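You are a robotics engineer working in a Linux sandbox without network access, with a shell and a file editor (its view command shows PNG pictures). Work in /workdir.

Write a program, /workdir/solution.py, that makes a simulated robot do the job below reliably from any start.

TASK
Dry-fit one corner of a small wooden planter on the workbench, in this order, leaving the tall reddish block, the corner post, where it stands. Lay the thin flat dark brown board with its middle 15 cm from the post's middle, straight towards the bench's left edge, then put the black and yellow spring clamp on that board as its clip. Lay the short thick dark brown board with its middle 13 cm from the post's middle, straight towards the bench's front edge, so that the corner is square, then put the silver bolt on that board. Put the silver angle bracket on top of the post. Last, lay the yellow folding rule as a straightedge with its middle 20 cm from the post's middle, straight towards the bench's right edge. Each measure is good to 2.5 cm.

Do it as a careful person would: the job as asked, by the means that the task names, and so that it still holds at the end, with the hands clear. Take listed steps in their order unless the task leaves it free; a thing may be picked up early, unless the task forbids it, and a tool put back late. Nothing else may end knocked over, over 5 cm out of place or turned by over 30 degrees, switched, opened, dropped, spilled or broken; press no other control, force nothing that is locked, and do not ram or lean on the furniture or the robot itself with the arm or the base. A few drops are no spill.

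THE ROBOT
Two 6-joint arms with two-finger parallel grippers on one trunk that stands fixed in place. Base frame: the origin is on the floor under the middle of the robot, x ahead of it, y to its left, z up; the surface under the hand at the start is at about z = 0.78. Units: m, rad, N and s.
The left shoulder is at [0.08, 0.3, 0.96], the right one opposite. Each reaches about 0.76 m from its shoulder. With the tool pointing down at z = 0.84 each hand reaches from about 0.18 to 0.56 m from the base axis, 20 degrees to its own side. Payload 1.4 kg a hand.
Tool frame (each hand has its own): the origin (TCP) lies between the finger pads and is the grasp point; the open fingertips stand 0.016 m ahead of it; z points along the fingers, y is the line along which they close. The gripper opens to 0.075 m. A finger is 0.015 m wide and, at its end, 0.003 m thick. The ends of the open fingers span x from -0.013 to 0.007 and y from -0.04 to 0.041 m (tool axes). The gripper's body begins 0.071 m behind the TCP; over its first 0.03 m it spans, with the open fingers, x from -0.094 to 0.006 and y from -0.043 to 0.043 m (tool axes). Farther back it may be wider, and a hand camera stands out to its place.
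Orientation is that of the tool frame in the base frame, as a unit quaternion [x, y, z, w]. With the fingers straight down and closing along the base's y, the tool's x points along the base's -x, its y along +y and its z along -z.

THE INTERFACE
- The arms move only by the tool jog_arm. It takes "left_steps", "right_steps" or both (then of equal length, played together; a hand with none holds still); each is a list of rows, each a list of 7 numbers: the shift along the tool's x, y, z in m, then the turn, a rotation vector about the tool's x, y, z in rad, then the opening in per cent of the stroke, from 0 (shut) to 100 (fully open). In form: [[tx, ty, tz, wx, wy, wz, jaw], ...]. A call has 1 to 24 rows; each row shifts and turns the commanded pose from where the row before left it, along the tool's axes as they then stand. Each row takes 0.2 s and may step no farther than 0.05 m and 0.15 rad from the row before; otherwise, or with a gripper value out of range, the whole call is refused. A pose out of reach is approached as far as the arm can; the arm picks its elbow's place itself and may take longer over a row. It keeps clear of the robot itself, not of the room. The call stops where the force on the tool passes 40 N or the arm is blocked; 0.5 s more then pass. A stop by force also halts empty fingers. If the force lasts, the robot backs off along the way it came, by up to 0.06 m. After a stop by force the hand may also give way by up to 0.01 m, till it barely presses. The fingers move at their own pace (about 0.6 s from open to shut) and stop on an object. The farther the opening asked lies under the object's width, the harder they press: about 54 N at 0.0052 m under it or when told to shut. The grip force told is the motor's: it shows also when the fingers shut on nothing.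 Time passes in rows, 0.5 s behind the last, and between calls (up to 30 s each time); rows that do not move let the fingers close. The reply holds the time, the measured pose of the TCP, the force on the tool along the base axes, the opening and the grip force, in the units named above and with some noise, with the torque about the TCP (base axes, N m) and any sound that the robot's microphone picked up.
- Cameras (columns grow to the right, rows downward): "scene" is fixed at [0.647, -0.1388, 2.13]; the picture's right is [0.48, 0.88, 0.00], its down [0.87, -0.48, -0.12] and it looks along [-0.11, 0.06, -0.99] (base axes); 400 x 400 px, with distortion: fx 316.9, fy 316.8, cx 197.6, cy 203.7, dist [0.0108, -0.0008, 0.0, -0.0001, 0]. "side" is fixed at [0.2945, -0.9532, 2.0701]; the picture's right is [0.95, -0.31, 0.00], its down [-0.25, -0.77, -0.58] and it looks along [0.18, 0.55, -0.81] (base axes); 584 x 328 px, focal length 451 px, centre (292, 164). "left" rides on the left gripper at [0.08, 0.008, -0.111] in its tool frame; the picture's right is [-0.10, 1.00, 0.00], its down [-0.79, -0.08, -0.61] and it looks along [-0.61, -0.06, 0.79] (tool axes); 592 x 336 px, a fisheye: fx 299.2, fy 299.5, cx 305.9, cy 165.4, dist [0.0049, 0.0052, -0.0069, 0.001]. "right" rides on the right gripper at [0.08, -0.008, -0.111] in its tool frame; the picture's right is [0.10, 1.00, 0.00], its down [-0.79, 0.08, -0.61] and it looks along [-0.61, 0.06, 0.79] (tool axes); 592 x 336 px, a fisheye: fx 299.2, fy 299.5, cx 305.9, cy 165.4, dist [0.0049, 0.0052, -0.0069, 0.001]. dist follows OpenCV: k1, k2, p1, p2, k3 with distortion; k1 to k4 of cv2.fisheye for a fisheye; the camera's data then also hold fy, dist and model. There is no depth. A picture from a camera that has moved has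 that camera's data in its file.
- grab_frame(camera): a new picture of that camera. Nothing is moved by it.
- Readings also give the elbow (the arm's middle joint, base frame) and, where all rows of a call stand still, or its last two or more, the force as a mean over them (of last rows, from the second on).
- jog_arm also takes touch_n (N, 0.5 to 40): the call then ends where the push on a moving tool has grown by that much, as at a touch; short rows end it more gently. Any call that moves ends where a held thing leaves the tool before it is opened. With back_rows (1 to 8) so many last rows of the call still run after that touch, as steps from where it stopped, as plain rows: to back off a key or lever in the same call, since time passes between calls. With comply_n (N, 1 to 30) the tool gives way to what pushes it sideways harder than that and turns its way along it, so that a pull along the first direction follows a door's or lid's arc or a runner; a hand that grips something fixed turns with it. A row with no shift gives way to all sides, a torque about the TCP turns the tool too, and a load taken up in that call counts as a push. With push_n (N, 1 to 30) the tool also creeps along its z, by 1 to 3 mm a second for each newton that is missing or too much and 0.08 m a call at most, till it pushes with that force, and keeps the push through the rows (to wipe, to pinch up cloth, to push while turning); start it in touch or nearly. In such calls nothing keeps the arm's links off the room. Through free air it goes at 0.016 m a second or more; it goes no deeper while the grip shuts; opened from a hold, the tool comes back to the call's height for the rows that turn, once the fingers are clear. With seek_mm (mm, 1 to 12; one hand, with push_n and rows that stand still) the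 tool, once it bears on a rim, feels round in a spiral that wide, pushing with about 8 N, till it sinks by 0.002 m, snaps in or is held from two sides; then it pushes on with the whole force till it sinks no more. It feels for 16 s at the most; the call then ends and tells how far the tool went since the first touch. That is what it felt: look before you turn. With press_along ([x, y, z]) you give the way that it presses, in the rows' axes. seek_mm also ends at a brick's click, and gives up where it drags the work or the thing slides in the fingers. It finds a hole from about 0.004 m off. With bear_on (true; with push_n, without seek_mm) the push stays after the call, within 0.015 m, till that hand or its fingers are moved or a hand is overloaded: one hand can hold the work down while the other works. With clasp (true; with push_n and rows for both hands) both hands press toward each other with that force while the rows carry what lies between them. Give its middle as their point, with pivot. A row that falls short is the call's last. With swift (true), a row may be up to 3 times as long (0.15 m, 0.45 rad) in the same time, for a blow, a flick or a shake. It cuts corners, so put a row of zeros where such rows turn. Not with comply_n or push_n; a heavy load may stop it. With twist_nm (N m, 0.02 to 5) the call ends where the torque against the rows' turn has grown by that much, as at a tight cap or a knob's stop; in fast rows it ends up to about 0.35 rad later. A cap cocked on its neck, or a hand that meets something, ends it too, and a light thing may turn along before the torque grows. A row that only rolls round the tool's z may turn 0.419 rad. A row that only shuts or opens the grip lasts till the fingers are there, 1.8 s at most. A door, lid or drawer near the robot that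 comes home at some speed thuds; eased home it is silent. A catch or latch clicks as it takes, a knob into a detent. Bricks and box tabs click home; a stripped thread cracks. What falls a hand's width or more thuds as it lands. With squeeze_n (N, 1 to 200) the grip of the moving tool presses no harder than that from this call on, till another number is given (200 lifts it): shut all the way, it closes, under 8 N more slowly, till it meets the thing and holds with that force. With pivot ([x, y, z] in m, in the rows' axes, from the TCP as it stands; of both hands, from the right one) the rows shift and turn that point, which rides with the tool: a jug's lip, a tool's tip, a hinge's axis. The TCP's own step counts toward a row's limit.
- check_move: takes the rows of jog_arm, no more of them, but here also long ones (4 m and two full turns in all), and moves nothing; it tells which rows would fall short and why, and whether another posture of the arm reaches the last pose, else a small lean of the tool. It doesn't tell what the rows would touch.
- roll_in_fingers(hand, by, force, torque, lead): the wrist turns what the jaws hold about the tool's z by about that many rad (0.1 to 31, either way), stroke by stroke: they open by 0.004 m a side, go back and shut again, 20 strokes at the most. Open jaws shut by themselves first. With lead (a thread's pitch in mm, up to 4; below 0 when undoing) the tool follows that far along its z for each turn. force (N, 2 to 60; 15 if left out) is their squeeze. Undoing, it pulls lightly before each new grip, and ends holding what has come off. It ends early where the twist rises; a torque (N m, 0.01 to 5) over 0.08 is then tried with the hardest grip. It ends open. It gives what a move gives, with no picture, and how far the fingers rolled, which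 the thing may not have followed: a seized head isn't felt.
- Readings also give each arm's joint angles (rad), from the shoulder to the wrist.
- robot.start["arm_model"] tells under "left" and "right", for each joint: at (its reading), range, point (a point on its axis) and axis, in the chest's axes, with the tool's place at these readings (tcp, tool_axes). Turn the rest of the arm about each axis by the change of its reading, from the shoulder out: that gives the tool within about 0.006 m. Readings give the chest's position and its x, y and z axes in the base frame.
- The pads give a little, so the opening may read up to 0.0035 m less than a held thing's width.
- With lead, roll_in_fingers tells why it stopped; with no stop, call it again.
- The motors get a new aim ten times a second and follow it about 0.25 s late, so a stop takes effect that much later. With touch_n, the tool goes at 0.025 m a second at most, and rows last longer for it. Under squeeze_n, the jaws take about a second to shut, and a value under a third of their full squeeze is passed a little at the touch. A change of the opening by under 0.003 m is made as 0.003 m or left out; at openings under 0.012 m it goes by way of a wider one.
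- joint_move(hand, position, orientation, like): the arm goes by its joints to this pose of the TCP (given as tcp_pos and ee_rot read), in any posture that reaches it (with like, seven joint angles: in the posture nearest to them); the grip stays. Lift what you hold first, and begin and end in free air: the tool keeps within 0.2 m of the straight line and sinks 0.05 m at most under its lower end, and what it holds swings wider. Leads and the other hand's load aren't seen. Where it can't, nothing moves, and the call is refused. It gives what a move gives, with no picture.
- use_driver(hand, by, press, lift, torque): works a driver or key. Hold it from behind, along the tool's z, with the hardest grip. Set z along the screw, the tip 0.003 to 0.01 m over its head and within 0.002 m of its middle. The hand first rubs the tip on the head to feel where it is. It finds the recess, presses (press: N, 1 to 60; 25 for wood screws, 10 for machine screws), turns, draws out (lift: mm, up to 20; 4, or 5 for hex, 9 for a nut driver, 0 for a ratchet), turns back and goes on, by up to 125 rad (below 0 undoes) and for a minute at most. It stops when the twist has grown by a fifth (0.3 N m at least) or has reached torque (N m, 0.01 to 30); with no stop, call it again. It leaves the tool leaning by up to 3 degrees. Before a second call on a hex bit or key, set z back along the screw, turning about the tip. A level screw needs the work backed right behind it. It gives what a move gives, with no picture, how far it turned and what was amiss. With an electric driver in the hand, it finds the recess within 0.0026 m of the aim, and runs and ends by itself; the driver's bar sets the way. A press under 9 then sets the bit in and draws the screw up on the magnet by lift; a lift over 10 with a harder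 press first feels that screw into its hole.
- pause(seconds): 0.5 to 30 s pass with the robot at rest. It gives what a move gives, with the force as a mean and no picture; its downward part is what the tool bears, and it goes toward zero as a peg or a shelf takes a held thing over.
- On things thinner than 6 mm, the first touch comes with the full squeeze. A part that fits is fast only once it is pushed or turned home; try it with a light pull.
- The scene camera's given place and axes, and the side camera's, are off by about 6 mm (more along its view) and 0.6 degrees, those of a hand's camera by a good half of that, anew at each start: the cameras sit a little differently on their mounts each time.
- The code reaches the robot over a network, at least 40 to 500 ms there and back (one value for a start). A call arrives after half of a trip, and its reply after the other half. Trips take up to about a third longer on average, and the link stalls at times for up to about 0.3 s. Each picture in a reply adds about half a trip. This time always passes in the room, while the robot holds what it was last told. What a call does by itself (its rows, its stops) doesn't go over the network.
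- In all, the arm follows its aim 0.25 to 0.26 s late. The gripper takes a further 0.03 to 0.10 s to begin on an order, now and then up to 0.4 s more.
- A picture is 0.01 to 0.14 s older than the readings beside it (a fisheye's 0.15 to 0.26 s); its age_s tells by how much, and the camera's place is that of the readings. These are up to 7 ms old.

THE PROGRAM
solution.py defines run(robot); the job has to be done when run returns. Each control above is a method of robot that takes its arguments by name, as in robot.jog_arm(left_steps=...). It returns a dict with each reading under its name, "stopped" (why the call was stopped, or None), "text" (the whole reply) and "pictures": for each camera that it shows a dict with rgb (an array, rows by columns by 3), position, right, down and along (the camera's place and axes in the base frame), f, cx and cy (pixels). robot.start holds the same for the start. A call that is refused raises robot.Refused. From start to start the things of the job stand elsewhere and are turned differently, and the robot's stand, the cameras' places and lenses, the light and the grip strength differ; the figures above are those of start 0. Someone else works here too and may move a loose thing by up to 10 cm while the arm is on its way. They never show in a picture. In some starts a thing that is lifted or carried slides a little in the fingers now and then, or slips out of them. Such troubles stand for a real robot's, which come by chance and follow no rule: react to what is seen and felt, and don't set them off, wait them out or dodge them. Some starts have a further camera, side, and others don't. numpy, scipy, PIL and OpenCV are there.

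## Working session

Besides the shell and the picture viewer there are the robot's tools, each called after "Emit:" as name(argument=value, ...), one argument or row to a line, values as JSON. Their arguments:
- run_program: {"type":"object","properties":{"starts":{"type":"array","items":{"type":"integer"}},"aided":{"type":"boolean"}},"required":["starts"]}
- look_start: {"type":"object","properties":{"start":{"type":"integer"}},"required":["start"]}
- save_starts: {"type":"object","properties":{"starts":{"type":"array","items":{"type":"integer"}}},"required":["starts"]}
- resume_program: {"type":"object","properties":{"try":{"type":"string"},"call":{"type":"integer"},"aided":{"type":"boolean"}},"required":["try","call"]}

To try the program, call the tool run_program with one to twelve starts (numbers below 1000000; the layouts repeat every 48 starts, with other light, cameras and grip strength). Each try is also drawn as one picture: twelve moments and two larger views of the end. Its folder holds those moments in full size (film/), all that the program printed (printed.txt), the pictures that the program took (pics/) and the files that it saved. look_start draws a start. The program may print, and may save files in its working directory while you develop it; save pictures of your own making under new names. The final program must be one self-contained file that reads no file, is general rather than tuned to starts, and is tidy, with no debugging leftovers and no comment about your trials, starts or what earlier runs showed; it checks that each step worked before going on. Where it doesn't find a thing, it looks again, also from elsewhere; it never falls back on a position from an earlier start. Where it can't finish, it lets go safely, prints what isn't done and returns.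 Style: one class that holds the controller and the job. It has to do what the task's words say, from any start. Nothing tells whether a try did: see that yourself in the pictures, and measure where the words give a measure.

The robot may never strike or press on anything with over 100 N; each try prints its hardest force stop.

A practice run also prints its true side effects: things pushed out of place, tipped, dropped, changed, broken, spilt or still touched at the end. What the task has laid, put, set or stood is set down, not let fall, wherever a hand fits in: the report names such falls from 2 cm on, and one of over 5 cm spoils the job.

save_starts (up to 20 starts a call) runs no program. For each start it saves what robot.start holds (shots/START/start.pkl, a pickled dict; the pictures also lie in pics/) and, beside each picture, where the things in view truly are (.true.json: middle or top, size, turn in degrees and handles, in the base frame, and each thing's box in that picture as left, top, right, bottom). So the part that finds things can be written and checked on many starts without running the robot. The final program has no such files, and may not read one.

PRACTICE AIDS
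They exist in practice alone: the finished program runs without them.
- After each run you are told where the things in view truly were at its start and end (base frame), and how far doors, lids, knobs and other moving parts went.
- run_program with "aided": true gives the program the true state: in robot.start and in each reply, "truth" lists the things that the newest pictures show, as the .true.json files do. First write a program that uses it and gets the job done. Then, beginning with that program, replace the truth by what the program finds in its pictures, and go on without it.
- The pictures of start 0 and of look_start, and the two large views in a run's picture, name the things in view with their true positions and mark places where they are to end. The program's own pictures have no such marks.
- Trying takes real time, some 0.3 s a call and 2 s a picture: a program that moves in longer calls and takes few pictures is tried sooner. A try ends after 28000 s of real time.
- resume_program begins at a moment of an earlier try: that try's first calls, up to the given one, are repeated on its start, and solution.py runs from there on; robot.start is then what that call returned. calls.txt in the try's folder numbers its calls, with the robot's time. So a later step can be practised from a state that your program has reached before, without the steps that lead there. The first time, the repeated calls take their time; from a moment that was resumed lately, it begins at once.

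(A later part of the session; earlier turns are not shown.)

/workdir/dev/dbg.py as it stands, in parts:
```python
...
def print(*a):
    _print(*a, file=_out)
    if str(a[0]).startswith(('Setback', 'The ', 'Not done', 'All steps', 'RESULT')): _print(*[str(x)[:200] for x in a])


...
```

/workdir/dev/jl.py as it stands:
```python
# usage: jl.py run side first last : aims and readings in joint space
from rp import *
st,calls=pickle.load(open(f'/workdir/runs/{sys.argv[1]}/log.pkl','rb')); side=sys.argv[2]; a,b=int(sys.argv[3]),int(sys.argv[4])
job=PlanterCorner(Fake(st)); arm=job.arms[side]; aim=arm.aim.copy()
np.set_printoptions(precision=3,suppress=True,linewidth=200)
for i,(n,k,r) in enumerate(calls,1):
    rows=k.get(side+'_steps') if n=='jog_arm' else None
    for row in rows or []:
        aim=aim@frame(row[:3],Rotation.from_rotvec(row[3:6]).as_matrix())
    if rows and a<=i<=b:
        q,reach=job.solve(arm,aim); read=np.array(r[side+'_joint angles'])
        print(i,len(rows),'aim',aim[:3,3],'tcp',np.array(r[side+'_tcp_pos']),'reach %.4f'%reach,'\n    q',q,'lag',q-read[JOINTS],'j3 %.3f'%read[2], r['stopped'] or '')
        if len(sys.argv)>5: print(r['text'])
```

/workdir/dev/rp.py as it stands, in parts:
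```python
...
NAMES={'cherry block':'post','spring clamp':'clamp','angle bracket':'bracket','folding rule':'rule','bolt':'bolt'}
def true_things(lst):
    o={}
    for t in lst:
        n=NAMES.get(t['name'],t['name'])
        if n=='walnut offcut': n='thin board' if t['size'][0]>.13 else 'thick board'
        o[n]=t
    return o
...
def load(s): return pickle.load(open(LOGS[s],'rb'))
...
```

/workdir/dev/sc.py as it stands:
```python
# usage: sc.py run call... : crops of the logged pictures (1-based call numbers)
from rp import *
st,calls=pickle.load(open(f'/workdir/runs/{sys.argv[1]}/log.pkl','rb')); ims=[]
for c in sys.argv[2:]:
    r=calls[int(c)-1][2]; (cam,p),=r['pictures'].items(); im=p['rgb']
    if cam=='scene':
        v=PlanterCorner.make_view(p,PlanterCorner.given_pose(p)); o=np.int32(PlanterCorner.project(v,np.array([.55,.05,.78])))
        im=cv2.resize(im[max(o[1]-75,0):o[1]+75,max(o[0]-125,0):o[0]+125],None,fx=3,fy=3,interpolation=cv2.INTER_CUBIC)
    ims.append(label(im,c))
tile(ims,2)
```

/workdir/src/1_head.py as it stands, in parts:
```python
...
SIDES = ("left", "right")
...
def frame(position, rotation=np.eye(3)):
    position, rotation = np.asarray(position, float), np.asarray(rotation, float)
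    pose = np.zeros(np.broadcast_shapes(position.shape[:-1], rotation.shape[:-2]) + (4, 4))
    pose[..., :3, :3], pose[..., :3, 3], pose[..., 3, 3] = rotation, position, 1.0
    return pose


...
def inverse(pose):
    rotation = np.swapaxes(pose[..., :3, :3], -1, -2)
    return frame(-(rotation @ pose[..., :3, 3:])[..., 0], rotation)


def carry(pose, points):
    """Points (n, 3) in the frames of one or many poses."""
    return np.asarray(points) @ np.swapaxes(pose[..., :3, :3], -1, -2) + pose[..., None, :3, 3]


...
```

```bash
cd /workdir && grep -v -E '  (glide|feel)' runs/011_start9/log.txt | cut -c1-200 | grep -v -E 'track|rival' | tail -150
```

```text
[108 232s]    look left reg [-0.9  0.3 -0.3] h174
[108 232s]    inspect clamp 1 0.58/0.81 (-1 -1 -2d)
[108 232s]    adopt clamp 0.58/0.81 (-1 -1 -2d)
[111 238s] survey thin *(-0 -1 1d) post*(13 7 -0d) thick*(1 0 0d) rule*(2 1 0d) clamp*(-1 -1 -2d) brack*(-1 1 -0d) bolt*(0 1 0d)
[111 238s] PICK thick board right w50 open75 tilt6 slant0 cost3.9 at [ 0.441 -0.179  0.801] entry [0.    0.    0.051]
[114 250s]    look right reg [ 1.3  0.5 -0.8] h175
[114 250s]    fit thick board 0.49/0.82 was (1 0 0d) now (-1 -1 -0d)
[114 250s]    reconciled (-0 -0 -0d) tool [ 0.  0. -0.]
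[119 258s]       fingers 0 -> 49.5 N 57.5 F [ 0. -1.  1.]
[120 260s] PUT thick board [ 0.47 -0.12  0.78] yaw120 exit [0.    0.    0.051]
[123 266s]    look right reg [ 2.3  0.8 -2. ] h166
[130 276s]       fingers 75 -> 74.5 N 0.0 F [0. 0. 2.]
[135 286s]    adopt thick board 0.76/1.00 (-0 -0 1d)
[135 286s] survey thin *(-0 -1 1d) post*(13 7 -0d) thick*(-0 -0 1d) rule*(2 1 0d) clamp*(-1 -1 -2d) brack*(-1 1 -0d) bolt*(0 1 0d)
[135 286s] PICK thick board left w50 open75 tilt36 slant0 cost1.7 at [ 0.467 -0.109  0.8  ] entry [0.    0.    0.051]
[139 295s]    look left reg [-1.2  6.7 -4.8] h124
[139 295s]    fit thick board 0.78/0.77 was (-0 -0 1d) now (-0 -2 1d)
[139 295s]    reconciled (-0 -1 1d) tool [ 0.  0. -0.]
[146 306s]       fingers 0 -> 49.5 N 58.3 F [-0.  0. -0.]
[147 307s] PUT thick board [0.459 0.067 0.78 ] yaw180 exit [0.    0.    0.051]
[150 311s]    look left reg [-2.6  3.1 -2. ] h117
[155 319s]       fingers 75 -> 74.5 N 0.0 F [0. 0. 2.]
[160 326s]    adopt thick board 0.79/1.00 (-1 -1 -0d)
[160 326s] survey thin *(-0 -1 1d) post*(13 7 -0d) thick*(-1 -1 -0d) rule*(2 1 0d) clamp*(-1 -1 -2d) brack*(-1 1 -0d) bolt*(0 1 0d)
[160 326s] PICK bolt right w58 open75 tilt42 slant0 cost5.4 at [ 0.692 -0.279  0.797] entry [-0.018  0.004  0.029]
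[163 334s]    look right reg [-2.5 -2.4 -1.9] h82
[163 334s]    fit bolt 0.51/1.00 was (0 1 0d) now (2 1 5d)
[163 334s]    reconciled (1 1 5d) tool [-0.  0. -0.]
[167 342s]       fingers 0 -> 55.8 N 57.9 F [-7. -1. -0.]
[169 345s] PUT bolt [0.464 0.069 0.82 ] yaw-10 exit [0.    0.    0.035]
[172 351s]    look right UNREGISTERED [0. 0. 0.] h122
[177 358s]       fingers 75 -> 74.7 N 0.1 F [-3. -2.  2.]
[181 362s]    look right reg [ 2.  -2.4 -3.7] h186
[181 362s]    inspect bolt 1 0.66/1.00 (-0 -2 -1d)
[181 362s]    adopt bolt 0.66/1.00 (-0 -2 -1d)
[184 368s] survey thin *(-0 -1 1d) post*(13 7 -0d) thick*(-1 -1 -0d) rule*(2 1 0d) clamp*(-1 -1 -2d) brack*(-1 1 -0d) bolt*(-0 -2 -1d)
[184 368s] PICK bracket right w3 open37 tilt60 slant0 cost6.5 at [ 0.706 -0.066  0.826] entry [-0.034 -0.016  0.035]
[187 378s]    look right reg [ 0.3 -2.2 -1.3] h76
[187 378s]    fit bracket 0.48/0.71 was (-1 1 -0d) now (-3 1 2d)
[187 378s]    reconciled (-2 1 2d) tool [-0. -0.  0.]
[190 385s]       fingers 0 -> 1.8 N 57.9 F [-5. -2.  2.]
[192 389s] PUT bracket [0.593 0.063 0.91 ] yaw-50 exit [0.    0.    0.051]
[195 393s]    look right reg [ 2.4 -5.5 -7.9] h198
Setback: something is in the way of the bracket
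[200 404s] PUT bracket [ 0.47 -0.08  0.78] yaw-60 exit [0.    0.    0.051]
[203 409s]    look right reg [1.3 1.3 0.5] h87
[207 417s]       fingers 37 -> 37.5 N 0.0 F [-1.  0.  3.]
[211 424s]    adopt thin board 0.44/0.62 (-22 32 1d)
[211 424s]    adopt post 0.57/0.71 (14 7 -3d)
[211 424s]    adopt clamp 0.40/0.97 (-2 2 2d)
[211 424s] survey thin (-1 -2 1d) post*(14 7 -3d) thick*(0 1 1d) rule*(1 2 0d) clamp(-2 2 2d) brack(-7 -2 -2d) bolt*(-1 -0 0d)
[214 440s]    look left reg [0.3 0.5 0.1] h234
[214 440s]    inspect clamp 1 0.56/0.92 (-2 -1 -0d)
[214 440s]    adopt clamp 0.56/0.92 (-2 -1 -0d)
[217 446s]    look left reg [-1.7  5.8 -1.1] h199
[217 446s]    inspect bracket 1 0.58/1.00 (0 3 9d)
[217 446s]    adopt bracket 0.58/1.00 (0 3 9d)
[217 446s] PICK clamp left w16 open50 tilt24 slant0 cost5.0 at [0.531 0.261 0.819] entry [0.    0.    0.043]
[220 451s]    look left reg [ 0.2 -1.8  1. ] h153
[220 451s]    fit clamp 0.51/0.92 was (-2 -1 -0d) now (-1 -1 -0d)
[220 451s]    reconciled (-1 -1 -0d) tool [-0. -0. -0.]
[224 458s]       fingers 0 -> 14.0 N 58.8 F [-1. -0.  0.]
[226 461s] PUT clamp [0.47 0.44 0.78] yaw30 exit [0.    0.    0.043]
[229 465s]    look left reg [ 3.8 -3.3 -0.6] h125
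[234 473s]       fingers 50 -> 50.0 N 0.2 F [-3. -3.  8.]
[238 479s]    look left reg [ 5.4 -0.8  0.2] h196
[238 479s]    inspect clamp 1 0.57/0.74 (-1 -1 -0d)
[238 479s]    adopt clamp 0.57/0.74 (-1 -1 -0d)
[241 484s]    adopt thin board 0.73/0.71 (-1 -1 2d)
[241 484s] survey thin *(-1 -1 2d) post*(14 7 -3d) thick*(0 1 1d) rule*(1 2 0d) clamp*(-1 -1 -0d) brack*(0 3 9d) bolt*(-1 -0 0d)
[241 484s] PICK thin board left w60 open75 tilt18 slant9 cost5.9 at [0.582 0.258 0.805] entry [0.    0.    0.035]
[245 498s]    look left reg [ 2.  -0.1  0.9] h145
[245 498s]    fit thin board 0.73/0.79 was (-1 -1 2d) now (-5 -1 -0d)
[245 498s]    reconciled (-3 -1 -0d) tool [ 0. -0.  0.]
[253 510s]       fingers 0 -> 60.5 N 57.6 F [ 0.  0. -0.]
[255 512s] PUT thin board [0.568 0.252 0.78 ] yaw90 exit [-0.004  0.008  0.034]
[258 515s]    look left reg [ 2.1 -1.3  0.1] h131
[265 525s]       fingers 75 -> 74.7 N 0.1 F [-1. -0.  1.]
[270 534s]    adopt thin board 0.77/0.79 (-1 -0 1d)
[270 534s] survey thin *(-1 -0 1d) post*(14 7 -3d) thick*(0 1 1d) rule*(1 2 0d) clamp*(-1 -1 -0d) brack*(0 3 9d) bolt*(-1 -0 0d)
[270 534s] PICK clamp left w57 open75 tilt24 slant0 cost2.3 at [0.472 0.454 0.799] entry [0.    0.    0.043]
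[273 540s]    look left reg [ 3.5 -2.8 -0.3] h132
[273 540s]    fit clamp 0.52/0.77 was (-1 -1 -0d) now (2 3 0d)
[273 540s]    reconciled (-0 0 0d) tool [-0. -0. -0.]
[278 549s]       fingers 0 -> 57.3 N 57.6 F [2. 1. 0.]
[279 551s] PUT clamp [0.569 0.242 0.8  ] yaw2 exit [0.    0.    0.043]
[282 555s]    look left reg [0.6 0.9 0.4] h143
[287 562s]       fingers 75 -> 75.0 N 0.1 F [-3.  0.  5.]
[291 567s]    look left reg [0.9 2.2 0.1] h195
[291 567s]    inspect clamp 1 0.56/0.83 (-2 -1 -1d)
[291 567s]    adopt clamp 0.56/0.83 (-2 -1 -1d)
[294 574s] survey thin *(-2 -3 1d) post*(14 7 -3d) thick*(0 1 1d) rule*(1 2 0d) clamp*(-2 -1 -1d) brack*(0 3 9d) bolt*(-1 -0 0d)
[294 574s] PICK bolt left w10 open44 tilt24 slant0 cost4.4 at [0.46  0.074 0.838] entry [0.    0.    0.035]
[297 586s]    look left reg [-2.1  4.2 -1.2] h162
[297 586s]    fit bolt 0.53/1.00 was (-1 -0 0d) now (-2 -1 1d)
[297 586s]    reconciled (-2 -1 1d) tool [0. 0. 0.]
[303 594s]       fingers 0 -> 8.3 N 58.0 F [-2.  2.  1.]
[304 596s] PUT bolt [0.47 0.4  0.78] yaw0 exit [0.    0.    0.035]
[307 601s]    look left reg [ 1.3 -2.9 -1.7] h121
[313 609s]       fingers 44 -> 44.0 N 0.1 F [ 0. -2.  9.]
[318 616s]    look left reg [ 3.2 -0.1  0.4] h193
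[318 616s]    inspect bolt 1 0.46/1.00 (-3 1 1d)
[318 616s]    adopt bolt 0.46/1.00 (-3 1 1d)
[321 620s] survey thin *(-2 -3 1d) post*(14 7 -3d) thick*(0 1 1d) rule*(1 2 0d) clamp*(-2 -1 -1d) brack*(0 3 9d) bolt*(-3 1 1d)
[321 620s] PICK thick board left w50 open75 tilt30 slant0 cost1.6 at [0.439 0.07  0.801] entry [0.    0.    0.051]
[324 628s]    look left reg [-0.9  5.4 -1.6] h129
[324 628s]    fit thick board 0.78/1.00 was (0 1 1d) now (-1 -0 1d)
[324 628s]    reconciled (-1 -0 1d) tool [0. 0. 0.]
[331 638s]       fingers 0 -> 49.5 N 58.3 F [ 1. -1. -0.]
[333 641s] PUT thick board [0.438 0.102 0.78 ] yaw180 exit [0.    0.    0.051]
[336 644s]    look left reg [-1.9  4.  -2.6] h117
[344 656s]       fingers 75 -> 74.5 N 0.0 F [ 1. -2.  2.]
[348 662s]    adopt thick board 0.76/1.00 (-1 -0 1d)
[348 662s] survey thin *(-2 -3 1d) post*(14 7 -3d) thick*(-1 -0 1d) rule*(1 2 0d) clamp*(-2 -1 -1d) brack*(0 3 9d) bolt*(-3 1 1d)
[348 662s] PICK bolt left w10 open44 tilt18 slant0 cost2.2 at [0.459 0.401 0.798] entry [0.    0.    0.035]
[351 669s]    look left reg [ 2.1 -1.3  0. ] h137
[351 669s]    fit bolt 0.31/1.00 was (-3 1 1d) now (-7 0 1d)
[351 669s]    reconciled (-7 0 1d) tool [0. 0. 0.]
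[357 678s]       fingers 0 -> 8.3 N 57.7 F [ 0.  0. -1.]
[358 680s] PUT bolt [0.442 0.102 0.82 ] yaw-0 exit [0.    0.    0.035]
[361 684s]    look left reg [-2.   3.8 -0.8] h173
[367 693s]       fingers 44 -> 44.0 N 0.2 F [1. 0. 4.]
[372 699s]    look left reg [0.6 3.5 1.3] h236
[372 699s]    inspect bolt 1 0.60/0.91 (-1 -1 -1d)
[372 699s]    adopt bolt 0.60/0.91 (-1 -1 -1d)
[375 706s] survey thin *(-2 -3 1d) post*(14 7 -3d) thick*(-1 -0 1d) rule*(1 2 0d) clamp*(-2 -1 -1d) brack*(0 3 9d) bolt*(-1 -1 -1d)
[375 706s] PICK bracket left w40 open74 tilt30 slant0 cost2.1 at [ 0.471 -0.043  0.815] entry [0.    0.    0.035]
[378 715s]    look left reg [-1.8  4.4 -3.5] h136
[378 715s]    fit bracket 0.69/1.00 was (0 3 9d) now (-2 -0 0d)
[378 715s]    reconciled (-2 0 0d) tool [ 0.1  0.1 -0. ]
[384 725s]       fingers 0 -> 39.0 N 58.2 F [-4.  4. -1.]
[385 727s] PUT bracket [0.574 0.099 0.91 ] yaw-21 exit [-0.013  0.005  0.032]
[388 731s]    look left reg [-2.5 -0.5 -0.8] h249
[393 739s]       fingers 74 -> 74.0 N 0.0 F [-3.  2.  0.]
[397 743s]    look left reg [-1.   1.  -1.4] h285
[397 743s]    inspect bracket 1 0.69/1.00 (-5 -0 -0d)
[397 743s]    adopt bracket 0.69/1.00 (-5 -0 -0d)
[400 748s] survey thin *(-2 -3 1d) post*(14 7 -3d) thick*(-1 -0 1d) rule*(1 2 0d) clamp*(-2 -1 -1d) brack*(-5 -0 -0d) bolt*(-1 -1 -1d)
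[400 748s] PICK rule right w17 open51 tilt-24 slant0 cost3.3 at [ 0.488 -0.41   0.802] entry [0.    0.    0.035]
[404 760s]    look right reg [-1.2  1.3  2.1] h192
[404 760s]    fit rule 0.80/0.60 was (1 2 0d) now (-1 -4 0d)
[404 760s]    reconciled (-0 2 0d) tool [ 0.  0. -0.]
[409 768s]       fingers 0 -> 16.5 N 57.8 F [-3.  0.  1.]
[410 769s] PUT rule [ 0.568 -0.098  0.78 ] yaw-90 exit [0.    0.    0.035]
[414 781s]    look right reg [ 1.  -0.5  1.2] h191
[418 787s]       fingers 51 -> 51.5 N 0.1 F [-6. -1.  2.]
[423 794s]    adopt rule 0.71/1.00 (0 1 1d)
[423 794s] survey thin *(-2 -3 1d) post*(14 7 -3d) thick*(-1 -0 1d) rule*(0 1 1d) clamp*(-2 -1 -1d) brack*(-5 -0 -0d) bolt*(-1 -1 -1d)
All steps are done and measured.
RESULT post 41 | thin  3,4,1d,h20 clamp -4,10,z22 thick 3,1,-1d,h40 bolt 12,-3,z29 brack 11,-2,z95 rule 0,0,-1d,h34
```

```bash
cd /workdir && awk '/^\[184 /,/^\[211 /' runs/011_start9/log.txt | cut -c1-200 | grep -v -E 'track|rival'; python - <<'EOF'
import sys; sys.path.insert(0,'dev')
from rp import *
st,calls=pickle.load(open('runs/011_start9/log.pkl','rb'))
for i in range(183,204):
    r=calls[i][2]; T=true_things(r.get('truth') or [])
    print(i+1,calls[i][0],r.get('right_tcp_pos'),{n:(T[n]['centre'],T[n]['yaw']) for n in ('post','bracket') if n in T})
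EOF
python dev/sc.py 011_start9 187 195 203 211
```

```text
[184 368s] survey thin *(-0 -1 1d) post*(13 7 -0d) thick*(-1 -1 -0d) rule*(2 1 0d) clamp*(-1 -1 -2d) brack*(-1 1 -0d) bolt*(-0 -2 -1d)
[184 368s] PICK bracket right w3 open37 tilt60 slant0 cost6.5 at [ 0.706 -0.066  0.826] entry [-0.034 -0.016  0.035]
[187 378s]    look right reg [ 0.3 -2.2 -1.3] h76
[187 378s]    fit bracket 0.48/0.71 was (-1 1 -0d) now (-3 1 2d)
[187 378s]    reconciled (-2 1 2d) tool [-0. -0.  0.]
[188 380s]       glide [ 1.9 -0.1 -0.2] F [-3.  0.  2.] w36.7
[189 384s]       feel  [ 1.1 -0.1 -0.2] F [-9. -3.  1.] w36.7
[190 385s]       fingers 0 -> 1.8 N 57.9 F [-5. -2.  2.]
[191 388s]       glide [ -4.5  -2.3 -13.4] F [ 6.  3. -3.] w1.5
[192 389s]       glide [-0.4  0.4  0.7] F [ 3.  2. -4.] w1.5
[192 389s] PUT bracket [0.593 0.063 0.91 ] yaw-50 exit [0.    0.    0.051]
[195 393s]    look right reg [ 2.4 -5.5 -7.9] h198
[196 396s]       glide [-12.1  12.2   3.6] F [ 1.  1. -2.] w1.5
[197 399s]       feel  [-3.7  8.3 16.8] F [-1.  0.  4.] w1.5
Setback: something is in the way of the bracket
[199 403s]       glide [  1.   -1.2 -12.3] F [-4. -4. -4.] w1.5
[200 404s]       glide [-8.8  8.4  1. ] F [-2. -3. -3.] w1.5
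[200 404s] PUT bracket [ 0.47 -0.08  0.78] yaw-60 exit [0.    0.    0.051]
[203 409s]    look right reg [1.3 1.3 0.5] h87
[204 412s]       glide [-2.1  1.9 -2. ] F [ 1.  2. -3.] w1.5
[205 412s]       glide [-0.5  0.5 -0.6] F [1. 2. 0.] w1.5
[206 416s]       feel  [10.8  7.8 21.8] F [-3. -2.  7.] w1.5
[207 417s]       fingers 37 -> 37.5 N 0.0 F [-1.  0.  3.]
[208 419s]       glide [2.1 2.1 5. ] F [-2. -1. -2.] w37.5
184 grab_frame None {'post': ([0.576, 0.06, 0.845], -90.0), 'bracket': ([0.715, -0.096, 0.81], -64.0)}
185 jog_arm [0.6656, -0.0933, 0.8567] {'post': ([0.576, 0.06, 0.845], -90.0), 'bracket': ([0.715, -0.096, 0.81], -64.0)}
186 pause [0.6657, -0.0934, 0.8566] {'post': ([0.576, 0.06, 0.845], -90.0), 'bracket': ([0.715, -0.096, 0.81], -64.0)}
187 grab_frame None {'post': ([0.576, 0.06, 0.845], -90.0), 'bracket': ([0.715, -0.096, 0.81], -64.0)}
188 jog_arm [0.6671, -0.0902, 0.851] {'post': ([0.576, 0.06, 0.845], -90.0), 'bracket': ([0.715, -0.096, 0.81], -64.0)}
189 jog_arm [0.6991, -0.0741, 0.8159] {'post': ([0.576, 0.06, 0.845], -90.0), 'bracket': ([0.715, -0.096, 0.81], -64.0)}
190 jog_arm [0.6991, -0.0743, 0.8161] {'post': ([0.576, 0.06, 0.845], -90.0), 'bracket': ([0.717, -0.098, 0.81], -62.0)}
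191 jog_arm [0.6604, -0.0921, 0.8392] {'post': ([0.576, 0.06, 0.845], -90.0), 'bracket': ([0.677, -0.111, 0.813], -62.0)}
192 jog_arm [0.6643, -0.0898, 0.8511] {'post': ([0.576, 0.06, 0.845], -90.0), 'bracket': ([0.681, -0.109, 0.825], -62.0)}
193 jog_arm [0.5755, 0.0523, 0.9785] {'post': ([0.549, 0.106, 0.851], -94.0), 'bracket': ([0.597, 0.034, 0.952], -54.0)}
194 pause [0.5755, 0.0523, 0.9788] {'post': ([0.549, 0.106, 0.851], -94.0), 'bracket': ([0.597, 0.035, 0.952], -54.0)}
195 grab_frame None {'post': ([0.549, 0.106, 0.851], -94.0), 'bracket': ([0.597, 0.035, 0.952], -54.0)}
196 jog_arm [0.5504, 0.0857, 1.0074] {'post': ([0.554, 0.095, 0.845], -88.0), 'bracket': ([0.572, 0.076, 0.979], -48.0)}
197 jog_arm [0.5596, 0.0823, 0.9672] {'post': ([0.554, 0.095, 0.845], -88.0), 'bracket': ([0.58, 0.074, 0.941], -49.0)}
198 pause [0.5597, 0.0823, 0.9672] {'post': ([0.554, 0.095, 0.845], -88.0), 'bracket': ([0.58, 0.074, 0.941], -49.0)}
199 jog_arm [0.5627, 0.0728, 0.9911] {'post': ([0.554, 0.095, 0.845], -88.0), 'bracket': ([0.581, 0.063, 0.963], -50.0)}
200 jog_arm [0.5537, 0.0817, 1.0064] {'post': ([0.554, 0.095, 0.845], -88.0), 'bracket': ([0.575, 0.071, 0.978], -48.0)}
201 jog_arm [0.438, -0.0559, 0.8678] {'post': ([0.554, 0.095, 0.845], -88.0), 'bracket': ([0.457, -0.071, 0.843], -57.0)}
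202 pause [0.4379, -0.0559, 0.8678] {'post': ([0.554, 0.095, 0.845], -88.0), 'bracket': ([0.457, -0.071, 0.843], -57.0)}
203 grab_frame None {'post': ([0.554, 0.095, 0.845], -88.0), 'bracket': ([0.457, -0.071, 0.843], -57.0)}
204 jog_arm [0.441, -0.0666, 0.8651] {'post': ([0.554, 0.095, 0.845], -88.0), 'bracket': ([0.459, -0.082, 0.84], -60.0)}
```

View /workdir/view/m.png

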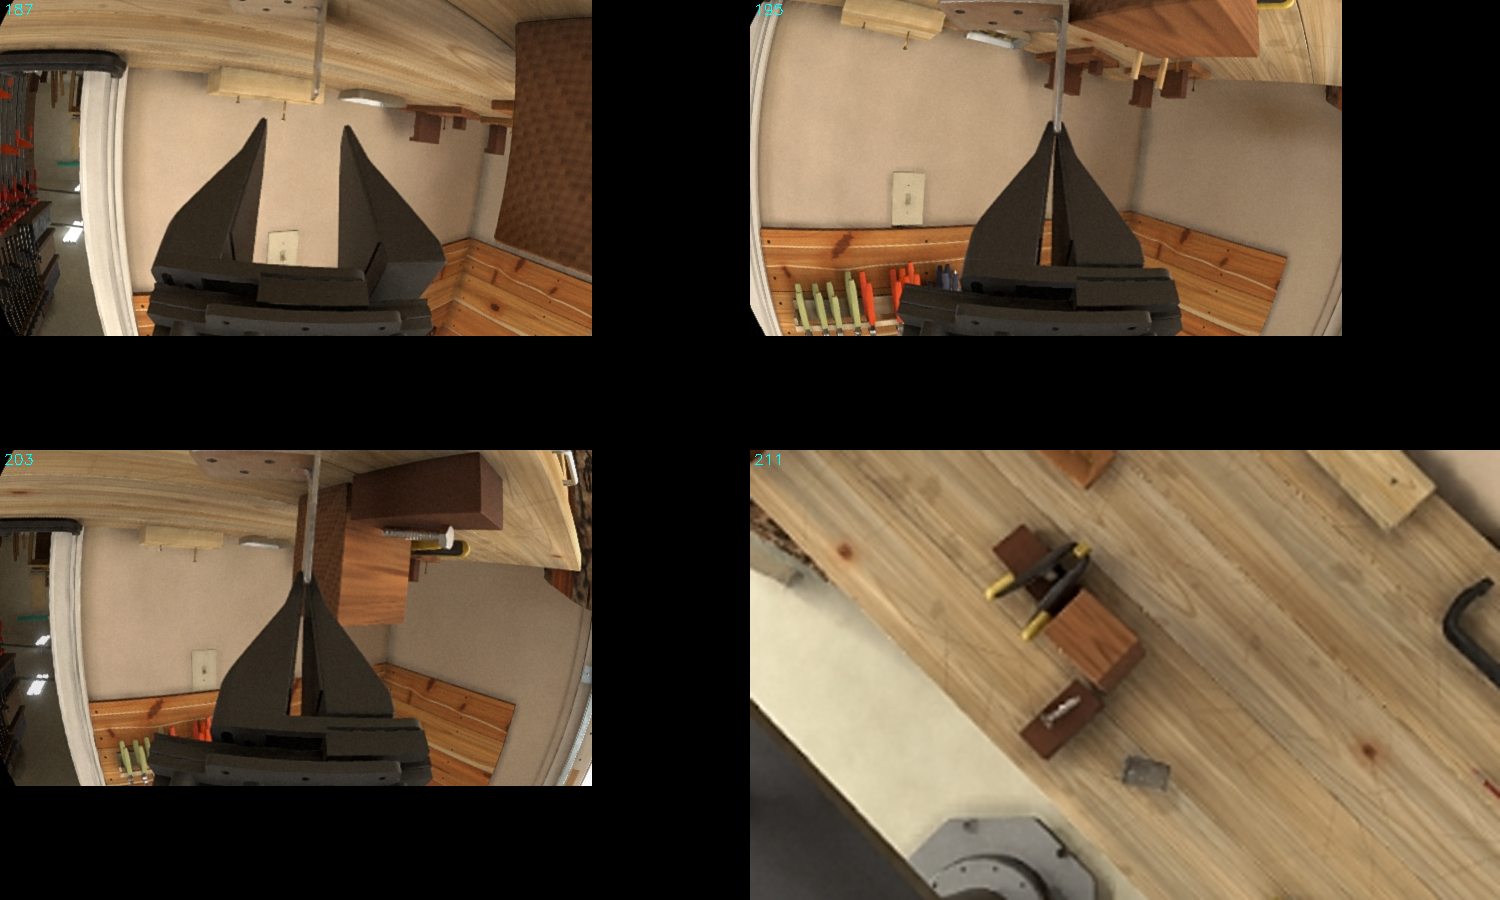

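```bash
cd /workdir && cat > dev/slides.py <<'EOF'
# held things in the tool frame, call by call (mm, change since the grip)
from rp import *
for run in sys.argv[1:]:
    st,calls=pickle.load(open(f'{run}/log.pkl','rb')); held={}
    for i,(n,k,r) in enumerate(calls,1):
        if n!='jog_arm': continue
        T={}
        for t in r.get('truth') or []:
            nm=NAMES.get(t['name']) or ('thin' if t['name']=='walnut offcut' and max(t['size'])>.135 else 'thick' if t['name']=='walnut offcut' else None)
            if nm: T[nm]=t
        for side in SIDES:
            tool=frame(r[side+'_tcp_pos'],Rotation.from_quat(r[side+'_ee_rot']).as_matrix())
            if r[side+'_grip_force']>15:
                if side not in held:
                    c=[nm for nm in T if nm!='post']
                    if not c: continue
                    nm=min(c,key=lambda nm:np.linalg.norm(np.array(T[nm]['centre'])-tool[:3,3])); held[side]=(nm,carry(inverse(tool),[T[nm]['centre']])[0],[],i)
                nm,p0,tr,_=held[side]
                if nm in T: tr.append((i,(np.array(T[nm]['centre'])-carry(tool,[p0])[0])*1e3,r['stopped'],r[side+'_grip_width']))
            elif side in held:
                nm,p0,tr,i0=held.pop(side); big=max(np.linalg.norm(d) for _,d,_,_ in tr)
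                if big>6.5 or any(s for _,_,s,_ in tr): print(run.split('/')[-1],nm,i0,' '.join('(%.0f %.0f %.0f)%s'%(*d,'!' if s else '') for _,d,s,_ in tr[1:]))
EOF
python dev/slides.py runs/008* runs/010* runs/011*; python dev/jl.py 011_start9 right 191 200;  python dev/jl.py 011_start9 right 191 191 t
```

```text
008_start13 clamp 39 (-1 -0 -1) (-4 -9 1) (-3 -10 -0) (-4 -10 0) (-4 -10 -1) (-4 -10 1) (-4 -10 1)
008_start13 clamp 83 (-0 1 -1) (-0 13 -1) (-1 13 -2) (-1 13 -2) (-1 12 -2) (-0 12 -2)
008_start13 bolt 127 (0 0 -1) (3 -9 -3) (3 -9 -3) (4 -9 -4) (3 -9 -3) (4 -9 -3)
008_start13 bracket 150 (0 0 -1) (-6 -7 -10) (-6 -7 -10) (-7 -6 -10) (-6 -7 -11)!
008_start13 rule 174 (0 -0 -1) (1 -7 -11) (-1 -6 -10) (-1 -7 -11) (-0 -6 -10) (0 -6 -9) (-1 -6 -9)
010_start16 clamp 94 (-1 1 -0) (-5 5 -6) (-1 -1 -0) (-0 -0 -0) (-1 -2 -1) (-1 -3 -1) (-0 -3 -0) (0 -1 -0)
010_start16 bolt 143 (-0 3 -1) (0 8 -4) (-0 8 -5) (0 8 -5) (-1 10 -4) (1 8 -4)
010_start27 clamp 58 (-0 0 -1) (9 11 -10) (8 10 -10) (9 11 -10) (9 11 -9)
010_start27 thick 103 (-0 1 -2) (-1 -0 -2) (19 4 0) (19 4 -1) (19 4 -0) (17 2 0) (19 3 1) (18 3 1) (17 3 1)
010_start8 thick 115 (-0 -1 -1) (-1 1 -1) (2 10 -6) (2 11 -6) (2 11 -7) (1 11 -6) (1 13 -6)
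010_start8 bolt 161 (-0 1 -0) (-3 7 3) (-3 6 4) (-3 9 3) (-1 7 4) (-2 8 5)
010_start8 bracket 185 (1 3 -0) (2 3 -0) (1 5 1) (1 5 2) (0 6 2) (-3 7 2) (-2 7 2)
011_start16 bolt 144 (-1 -1 -1) (-1 7 -4) (-0 6 -4) (-1 7 -5) (0 7 -4) (-0 7 -4)
011_start16 bracket 186 (-1 -0 -0) (-2 -2 4) (-2 -1 5) (-3 1 5) (-4 -0 5) (-2 -2 6)
011_start16 rule 212 (0 0 -0) (-3 2 1) (-2 4 4) (-2 5 4) (-2 3 3) (-1 5 4) (-1 3 5)
011_start27 clamp 201 (-1 -2 -2) (-0 -1 -2) (9 11 -11) (9 11 -11) (9 12 -11) (8 9 -10) (9 11 -10)
011_start27 thick 228 (-0 1 -1) (-0 0 -1) (-1 -6 1) (-2 -7 0) (-1 -6 0) (-1 -7 0) (-2 -6 1) (-2 -7 0)
011_start27 thick 254 (-2 -2 -1) (-1 -1 -2) (20 4 -0) (19 5 -0) (19 5 -1) (19 3 1) (19 4 1)
011_start27 bolt 276 (-0 1 -2) (4 -7 0) (4 -6 0) (4 -5 1) (4 -6 1) (3 -5 1)
011_start3 thin 63 (0 2 -1) (-0 5 -5) (-1 6 -5) (-1 7 -4) (-0 6 -5)
011_start3 thick 129 (-0 -1 -1) (18 16 -1) (17 18 -1) (17 18 -1) (16 18 -2) (17 19 0) (16 18 -0)
011_start3 rule 201 (0 -1 -0) (-2 5 -5) (-0 7 -4) (-0 6 -5) (-0 6 -6) (0 3 -4) (-1 5 -4) (-0 6 -4)
011_start9 clamp 34 (-0 -2 -1) (-0 -1 -1) (-1 -3 0) (-2 -3 5) (-2 -0 5) (-2 -2 6)
011_start9 thick 119 (-1 3 1) (0 5 0) (0 5 0) (0 6 -1) (0 6 -0) (1 5 0) (0 6 1) (1 6 1)
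011_start9 bolt 167 (0 -2 -1) (0 -3 -1) (-2 7 -5) (-3 8 -5) (-3 10 -4) (-3 9 -4) (-3 10 -3)
011_start9 bracket 190 (-1 5 -20) (-1 4 -20) (0 3 -22) (-2 9 -22) (-3 10 -20) (-4 10 -22) (-2 8 -22) (-1 7 -19) (-1 8 -19) (-1 8 -19) (1 8 -16)
011_start9 rule 409 (0 2 -1) (-1 -3 0) (-5 -4 5) (-6 -3 5) (-4 -4 5) (-5 -3 5)
191 10 aim [ 0.665 -0.092  0.855] tcp [ 0.66  -0.092  0.839] reach 0.0685 
    q [ 0.295  0.923  1.283 -0.056  1.41  -0.083] lag [-0.003 -0.025  0.005 -0.018 -0.009 -0.008] j3 0.000 
192 3 aim [ 0.673 -0.088  0.875] tcp [ 0.664 -0.09   0.851] reach 0.0655 
    q [ 0.297  0.909  1.259 -0.066  1.406 -0.087] lag [-0.001 -0.023 -0.015 -0.015 -0.004 -0.007] j3 0.000 
193 11 aim [0.565 0.069 0.994] tcp [0.576 0.052 0.979] reach 0.0416 
    q [ 0.621  0.734  1.049  0.372  1.528 -0.026] lag [ 0.021 -0.023  0.002 -0.01  -0.038  0.012] j3 0.000 
196 4 aim [0.551 0.09  1.026] tcp [0.55  0.086 1.007] reach 0.0393 
    q [ 0.649  0.699  1.026  0.366  1.485 -0.008] lag [ 0.001 -0.015 -0.016 -0.014 -0.011  0.004] j3 0.000 
197 11 aim [0.56  0.078 0.948] tcp [0.56  0.082 0.967] reach 0.0617 
    q [ 0.633  0.743  1.229  0.166  1.514 -0.018] lag [-0.004  0.022  0.016 -0.003  0.011 -0.006] j3 0.000 
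199 7 aim [0.567 0.07  0.999] tcp [0.563 0.073 0.991] reach 0.0391 
    q [ 0.623  0.74   1.024  0.381  1.532 -0.029] lag [-0.005 -0.002 -0.016  0.004  0.003 -0.006] j3 0.000 
200 3 aim [0.552 0.087 1.025] tcp [0.554 0.082 1.006] reach 0.0390 
    q [ 0.645  0.7    1.023  0.38   1.485 -0.013] lag [ 0.006 -0.023 -0.007 -0.013 -0.006  0.003] j3 0.000 
191 10 aim [ 0.665 -0.092  0.855] tcp [ 0.66  -0.092  0.839] reach 0.0685 
    q [ 0.295  0.923  1.283 -0.056  1.41  -0.083] lag [-0.003 -0.025  0.005 -0.018 -0.009 -0.008] j3 0.000 
t: 387.5
left_tcp_pos: [0.1471, 0.465, 0.9621]
left_ee_rot: [-0.522, 0.853, 0.003, 0.016]
left_contact_force: [0.8, 0.8, 0.3]
left_torque: [0.05, 0.06, 0.01]
left_grip_width: 0.0745
left_grip_force: 0.0
left_joint angles: [-1.096, -0.185, 0.0, 2.059, 1.237, 1.559, 0.0]
left_elbow: [0.047, 0.2749, 1.22]
right_tcp_pos: [0.6604, -0.0921, 0.8392]
right_ee_rot: [-0.199, 0.863, 0.118, 0.448]
right_contact_force: [6.3, 3.0, -2.6]
right_torque: [-0.01, 0.02, -0.08]
right_grip_width: 0.0015
right_grip_force: 57.8
right_joint angles: [0.298, 0.948, 0.0, 1.278, -0.038, 1.419, -0.075]
right_elbow: [0.2841, -0.231, 1.114]
right joints allow a turn about the tool's z of: [2.094, -1.92]
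chest position: [0.0001, -0.0, 0.96]
chest axes: [[1.0, 0.0, 0.0], [0.0, 1.0, 0.0], [0.0, 0.0, 1.0]]
```

```bash
cd /workdir && grep -v -E 'track|rival' runs/011_start27/log.txt | cut -c1-200 | awk '/^\[3 /,/PICK/' | head -90; echo ...;  grep -v -E 'track|rival' runs/011_start27/log.txt | cut -c1-200 | awk '/PICK bracket/,0' | head -50
```

```text
[3 8s]    adopt thin board 0.77/1.00 
[3 8s]    adopt post 0.49/1.00 
[3 8s]    adopt thick board 0.65/1.00 
[3 8s]    adopt rule 0.69/1.00 
[3 8s]    adopt clamp 0.45/1.00 
[3 8s]    adopt bracket 0.31/0.99 
[3 8s]    adopt bolt 0.33/1.00 
[3 8s] survey thin *(1 3 0d) post(-2 14 -3d) thick*(3 4 1d) rule*(5 3 0d) clamp(1 4 -1d) brack(-0 3 -177d) bolt(3 4 -2d)
[6 22s]    look left reg [-10.6   2.8   1.6] h309
[9 29s]    look left reg [-0.2  2.1 -1.3] h302
[13 37s]    look left reg [-1.7 -1.3 -2.3] h302
[16 44s]    look left reg [-3.8 -2.8  0.7] h279
[20 54s]    look right reg [-6.7  0.1 -1.1] h309
[23 60s]    look right reg [-2.1 -3.  -0.8] h307
[27 69s]    look right reg [-0.7 -2.7 -1.4] h305
[30 76s]    look right reg [-1.5  2.9 -2.3] h276
[30 76s]    adopt post 0.41/1.00 (0 17 0d)
[30 76s]    adopt clamp 0.45/1.00 (-1 3 -1d)
[30 76s]    adopt bracket 0.29/1.00 (-0 -1 -1d)
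[30 76s]    adopt bolt 0.33/1.00 (1 1 -1d)
[30 76s] sweep  thin *(-0 0 0d) post*(0 17 0d) thick*(1 0 1d) rule*(3 0 0d) clamp*(-1 3 -1d) brack(-0 -1 -1d) bolt(1 1 -1d) S [ 9. 18.  1.  2.]
[33 110s] survey thin *(0 -0 0d) post*(-9 -1 0d) thick*(1 1 1d) rule*(3 1 0d) clamp*(-1 3 -1d) brack(-0 -1 -1d) bolt(0 2 -1d)
[36 118s]    look right reg [-1.  -0.3 -0.9] h195
[36 118s]    inspect bracket 1 0.27/1.00 (-9 6 19d)
The bracket isn't where it seemed to be.
[39 124s]    adopt bracket 0.31/0.96 (-1 0 -176d)
[39 124s] survey thin *(0 -0 0d) post*(-9 -1 0d) thick*(1 1 1d) rule*(3 1 0d) clamp*(-1 3 -1d) brack(-1 0 -176d) bolt(0 2 -1d)
[42 131s]    look left reg [1.6 0.1 0.3] h310
[45 137s]    look left reg [ 0.3  0.2 -0.4] h302
[48 143s]    look left reg [-0.1 -0.5 -1.8] h304
[51 148s]    look left reg [-1.9 -0.5  1. ] h279
[55 158s]    look right reg [ 1.4  1.3 -0.7] h309
[58 164s]    look right reg [0.2 1.9 0.8] h314
[61 170s]    look right reg [-0.4 -1.9  0.4] h317
[64 175s]    look right reg [-0.7  1.7 -1.9] h262
[64 175s]    adopt post 0.38/1.00 (-9 -0 -0d)
[64 175s]    adopt bracket 0.28/1.00 (-0 -1 -2d)
[64 175s]    adopt bolt 0.39/1.00 (3 2 0d)
[64 175s] sweep  thin *(0 -1 0d) post*(-9 -0 -0d) thick*(2 0 1d) rule*(3 0 0d) clamp*(-0 2 -1d) brack(-0 -1 -2d) bolt*(3 2 0d) S [0. 0. 0. 0.]
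[67 208s]    look right reg [-1.5  2.  -1.6] h194
[67 208s]    inspect bracket 1 0.22/1.00 (-0 1 0d)
The bracket isn't where it seemed to be.
[70 214s]    adopt bracket 0.17/1.00 (-279 579 37d)
[70 214s] survey thin *(0 -1 0d) post*(-9 -0 -0d) thick*(2 0 1d) rule*(3 0 0d) clamp*(-0 2 -1d) brackLOST bolt*(3 2 0d)
[73 221s]    look left reg [0.8 0.4 1. ] h309
[76 226s]    look left reg [ 1.   0.5 -0.4] h288
[79 234s]    look left reg [-1.2  0.2 -3.3] h288
[82 240s]    look left reg [-2.9 -1.3  0.9] h268
[82 240s]    adopt post 0.43/1.00 (-9 -0 0d)
[82 240s]    adopt bracket 0.19/1.00 (-177 2 54d)
[82 240s] sweep  thin *(0 -1 0d) post*(-9 -0 0d) thick*(1 0 1d) rule*(3 0 0d) clamp*(-1 2 -1d) brackLOST bolt*(2 2 0d) S [0. 0. 0. 0.]
[85 254s]    look left reg [-0.8 -1.8 -0.8] h285
[88 260s]    look left reg [1.2 1.3 0.4] h303
[92 270s]    look left reg [-0.5 -0.8 -1.8] h304
[95 275s]    look left reg [-1.1 -2.4 -1.2] h285
[99 284s]    look right reg [ 1.6 -0.5 -0.8] h307
[102 289s]    look right reg [ 0.1 -1.3  0. ] h313
[105 295s]    look right reg [-1.4  2.4 -0.7] h283
[105 295s]    adopt post 0.38/1.00 (-9 0 -0d)
[105 295s]    adopt bracket 0.13/1.00 (9 380 -116d)
[105 295s] sweep  thin *(1 -1 0d) post*(-9 0 -0d) thick*(2 -0 1d) rule*(4 0 0d) clamp*(0 2 -1d) brackLOST bolt*(3 1 0d) S [0. 0. 0. 0.]
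[109 334s]    look left reg [ 1.3 -0.1  1.3] h310
[112 339s]    look left reg [ 0.8 -1.8  0.4] h305
[115 346s]    look left reg [ 0.2  0.5 -1.4] h310
[118 352s]    look left reg [-2.3 -0.7  0.3] h278
[122 361s]    look right reg [ 1.2 -0.6  0.8] h315
[125 366s]    look right reg [ 0.6  0.7 -0.5] h309
[128 373s]    look right reg [ 0.2 -1.7  0.8] h309
[131 378s]    look right reg [-1.3  2.2 -3.1] h257
[131 378s]    adopt post 0.40/1.00 (-8 -0 1d)
[131 378s]    adopt bracket 0.19/1.00 (197 -394 140d)
[131 378s] sweep  thin *(-0 -1 0d) post*(-8 -0 1d) thick*(1 0 1d) rule*(2 0 0d) clamp*(-1 2 -1d) brackLOST bolt*(2 2 0d) S [0. 0. 0. 0.]
[135 418s]    look left reg [0.9 0.3 0.7] h304
[138 423s]    look left reg [ 0.4 -1.1  0.5] h310
[141 430s]    look left reg [ 0.7 -1.1  0.4] h297
[144 435s]    look left reg [-1.7 -0.6 -0.2] h262
[148 446s]    look right reg [ 0.3 -0.9 -0.8] h296
[151 453s]    look right reg [0.7 0.5 0.8] h300
[154 458s]    look right reg [-0.4 -0.1 -1.3] h262
[154 458s]    adopt post 0.40/1.00 (-10 1 -0d)
[154 458s]    adopt bracket 0.22/1.00 (194 -397 135d)
[154 458s] sweep  thin *(1 -2 0d) post*(-10 1 -0d) thick*(2 -1 1d) rule*(4 -1 0d) clamp*(1 1 -1d) brack(194 -397 135d) bolt*(3 1 0d) S [0. 0. 0. 0.]
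The bracket isn't where it seemed to be.
[157 492s]    adopt bracket 0.22/1.00 (-180 -17 45d)
[157 492s] survey thin *(1 -2 0d) post*(-10 1 -0d) thick*(2 -1 1d) rule*(4 -1 0d) clamp*(1 1 -1d) brack(-180 -17 45d S2) bolt*(3 1 0d)
[160 502s]    look left reg [0.8 0.1 0.9] h310
[163 508s]    look left reg [ 0.1 -0.  -1.2] h296
[166 515s]    look left reg [-2.4 -0.6  0.6] h269
[170 525s]    look right reg [ 0.4  0.8 -0.1] h309
[173 530s]    look right reg [-1.1 -0.8 -0.5] h274
...
[292 781s] PICK bracket right w40 open74 tilt30 slant0 cost1.8 at [ 0.524 -0.519  0.815] entry [0.    0.    0.035]
[295 789s]    look right reg [ 1.8  3.4 -0.2] h134
[295 789s]    fit bracket 0.29/0.92 was (-88 -401 -39d) now (-91 -415 -31d)
[295 789s]    reconciled (-90 -412 -31d) tool [ 0.7  0.9 -0.5]
[296 792s]       glide [-0.7  0.9  0.4] F [-10.   7.  -1.] w75.1
[297 794s]       feel  [-4.1  1.5 -4.7] F [-3.  4.  2.] w75.1
[298 795s]       feel  [ 2.8 -0.4  0.9] F [-4.  3.  1.] w75.1
[299 796s]       feel  [-2.7  1.8 -2.1] F [ 5. -3.  1.] w75.1
[300 798s]       fingers 0 -> 0.0 N 36.9 F [ 4. -3. -0.]
Setback: the fingers didn't get hold of the bracket
[302 800s]       fingers 74 -> 74.0 N 0.0 F [-0.  2.  0.]
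[303 802s]       glide [-0.  -0.6  1.8] F [ 9. -5.  0.] w74.0
[306 806s] survey thin *(2 -0 1d) post*(-10 -0 -0d) thick*(3 -1 0d) rule*(4 0 0d) clamp*(1 -1 1d) brack(-90 -412 -31d) bolt*(2 1 1d)
[306 806s] PICK bracket right w40 open74 tilt54 slant0 cost3.1 at [ 0.523 -0.534  0.815] entry [0.    0.    0.035]
[309 812s]    look right reg [1.  1.  0.8] h81
[309 812s]    fit bracket 0.10/0.97 was (-90 -412 -31d) now (-95 -403 -37d)
Setback: the bracket isn't before the fingers
[313 818s] survey thin *(2 -0 1d) post*(-10 -0 -0d) thick*(3 -1 0d) rule*(4 0 0d) clamp*(1 -1 1d) brack(-90 -412 -31d) bolt*(2 1 1d)
[313 818s] PICK bracket right w40 open74 tilt54 slant0 cost3.1 at [ 0.523 -0.534  0.815] entry [0.    0.    0.035]
[316 824s]    look right reg [-0.1  1.1  0.3] h75
[316 824s]    fit bracket 0.03/0.97 was (-90 -412 -31d) now (-98 -402 -39d)
Setback: the bracket isn't before the fingers
[320 830s] survey thin *(2 -0 1d) post*(-10 -0 -0d) thick*(3 -1 0d) rule*(4 0 0d) clamp*(1 -1 1d) brack(-90 -412 -31d) bolt*(2 1 1d)
[320 830s] PICK bracket right w40 open74 tilt54 slant0 cost3.1 at [ 0.523 -0.534  0.815] entry [0.    0.    0.035]
[323 835s]    look right reg [-0.5 -0.8  0.7] h77
[323 835s]    fit bracket 0.04/0.97 was (-90 -412 -31d) now (-100 -403 -38d)
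Setback: the bracket isn't before the fingers
[327 841s] survey thin *(2 -0 1d) post*(-10 -0 -0d) thick*(3 -1 0d) rule*(4 0 0d) clamp*(1 -1 1d) brack(-90 -412 -31d) bolt*(2 1 1d)
[327 841s] PICK bracket right w40 open74 tilt54 slant0 cost3.1 at [ 0.523 -0.534  0.815] entry [0.    0.    0.035]
[330 847s]    look right reg [ 0.9 -0.2  0.1] h76
[330 847s]    fit bracket 0.04/0.97 was (-90 -412 -31d) now (-96 -402 -40d)
Setback: the bracket isn't before the fingers
[334 853s] survey thin *(2 -0 1d) post*(-10 -0 -0d) thick*(3 -1 0d) rule*(4 0 0d) clamp*(1 -1 1d) brack(-90 -412 -31d) bolt*(2 1 1d)
[334 853s] PICK bracket right w40 open74 tilt54 slant0 cost3.1 at [ 0.523 -0.534  0.815] entry [0.    0.    0.035]
[337 859s]    look right reg [-0.2  1.4 -0.3] h75
[337 859s]    fit bracket 0.01/0.99 was (-90 -412 -31d) now (-77 -420 -28d)
Setback: the bracket isn't before the fingers
[341 865s] survey thin *(2 -0 1d) post*(-10 -0 -0d) thick*(3 -1 0d) rule*(4 0 0d) clamp*(1 -1 1d) brack(-90 -412 -31d) bolt*(2 1 1d)
[341 865s] PICK bracket right w40 open74 tilt54 slant0 cost3.1 at [ 0.523 -0.534  0.815] entry [0.    0.    0.035]
[344 871s]    look right reg [-0.4  0.6 -0. ] h74
[344 871s]    fit bracket 0.02/0.97 was (-90 -412 -31d) now (-80 -421 -33d)
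Setback: the bracket isn't before the fingers
[348 877s] survey thin *(2 -0 1d) post*(-10 -0 -0d) thick*(3 -1 0d) rule*(4 0 0d) clamp*(1 -1 1d) brack(-90 -412 -31d) bolt*(2 1 1d)
[348 877s] PICK bracket right w40 open74 tilt54 slant0 cost3.1 at [ 0.523 -0.534  0.815] entry [0.    0.    0.035]
[351 883s]    look right reg [0.3 0.2 0.1] h76
[351 883s]    fit bracket 0.05/0.93 was (-90 -412 -31d) now (-80 -424 -14d)
Setback: the bracket isn't before the fingers
[355 889s] survey thin *(2 -0 1d) post*(-10 -0 -0d) thick*(3 -1 0d) rule*(4 0 0d) clamp*(1 -1 1d) brack(-90 -412 -31d) bolt*(2 1 1d)
[355 889s] PICK bracket right w40 open74 tilt54 slant0 cost3.1 at [ 0.523 -0.534  0.815] entry [0.    0.    0.035]
[358 894s]    look right reg [0.7 0.5 0.2] h74
```

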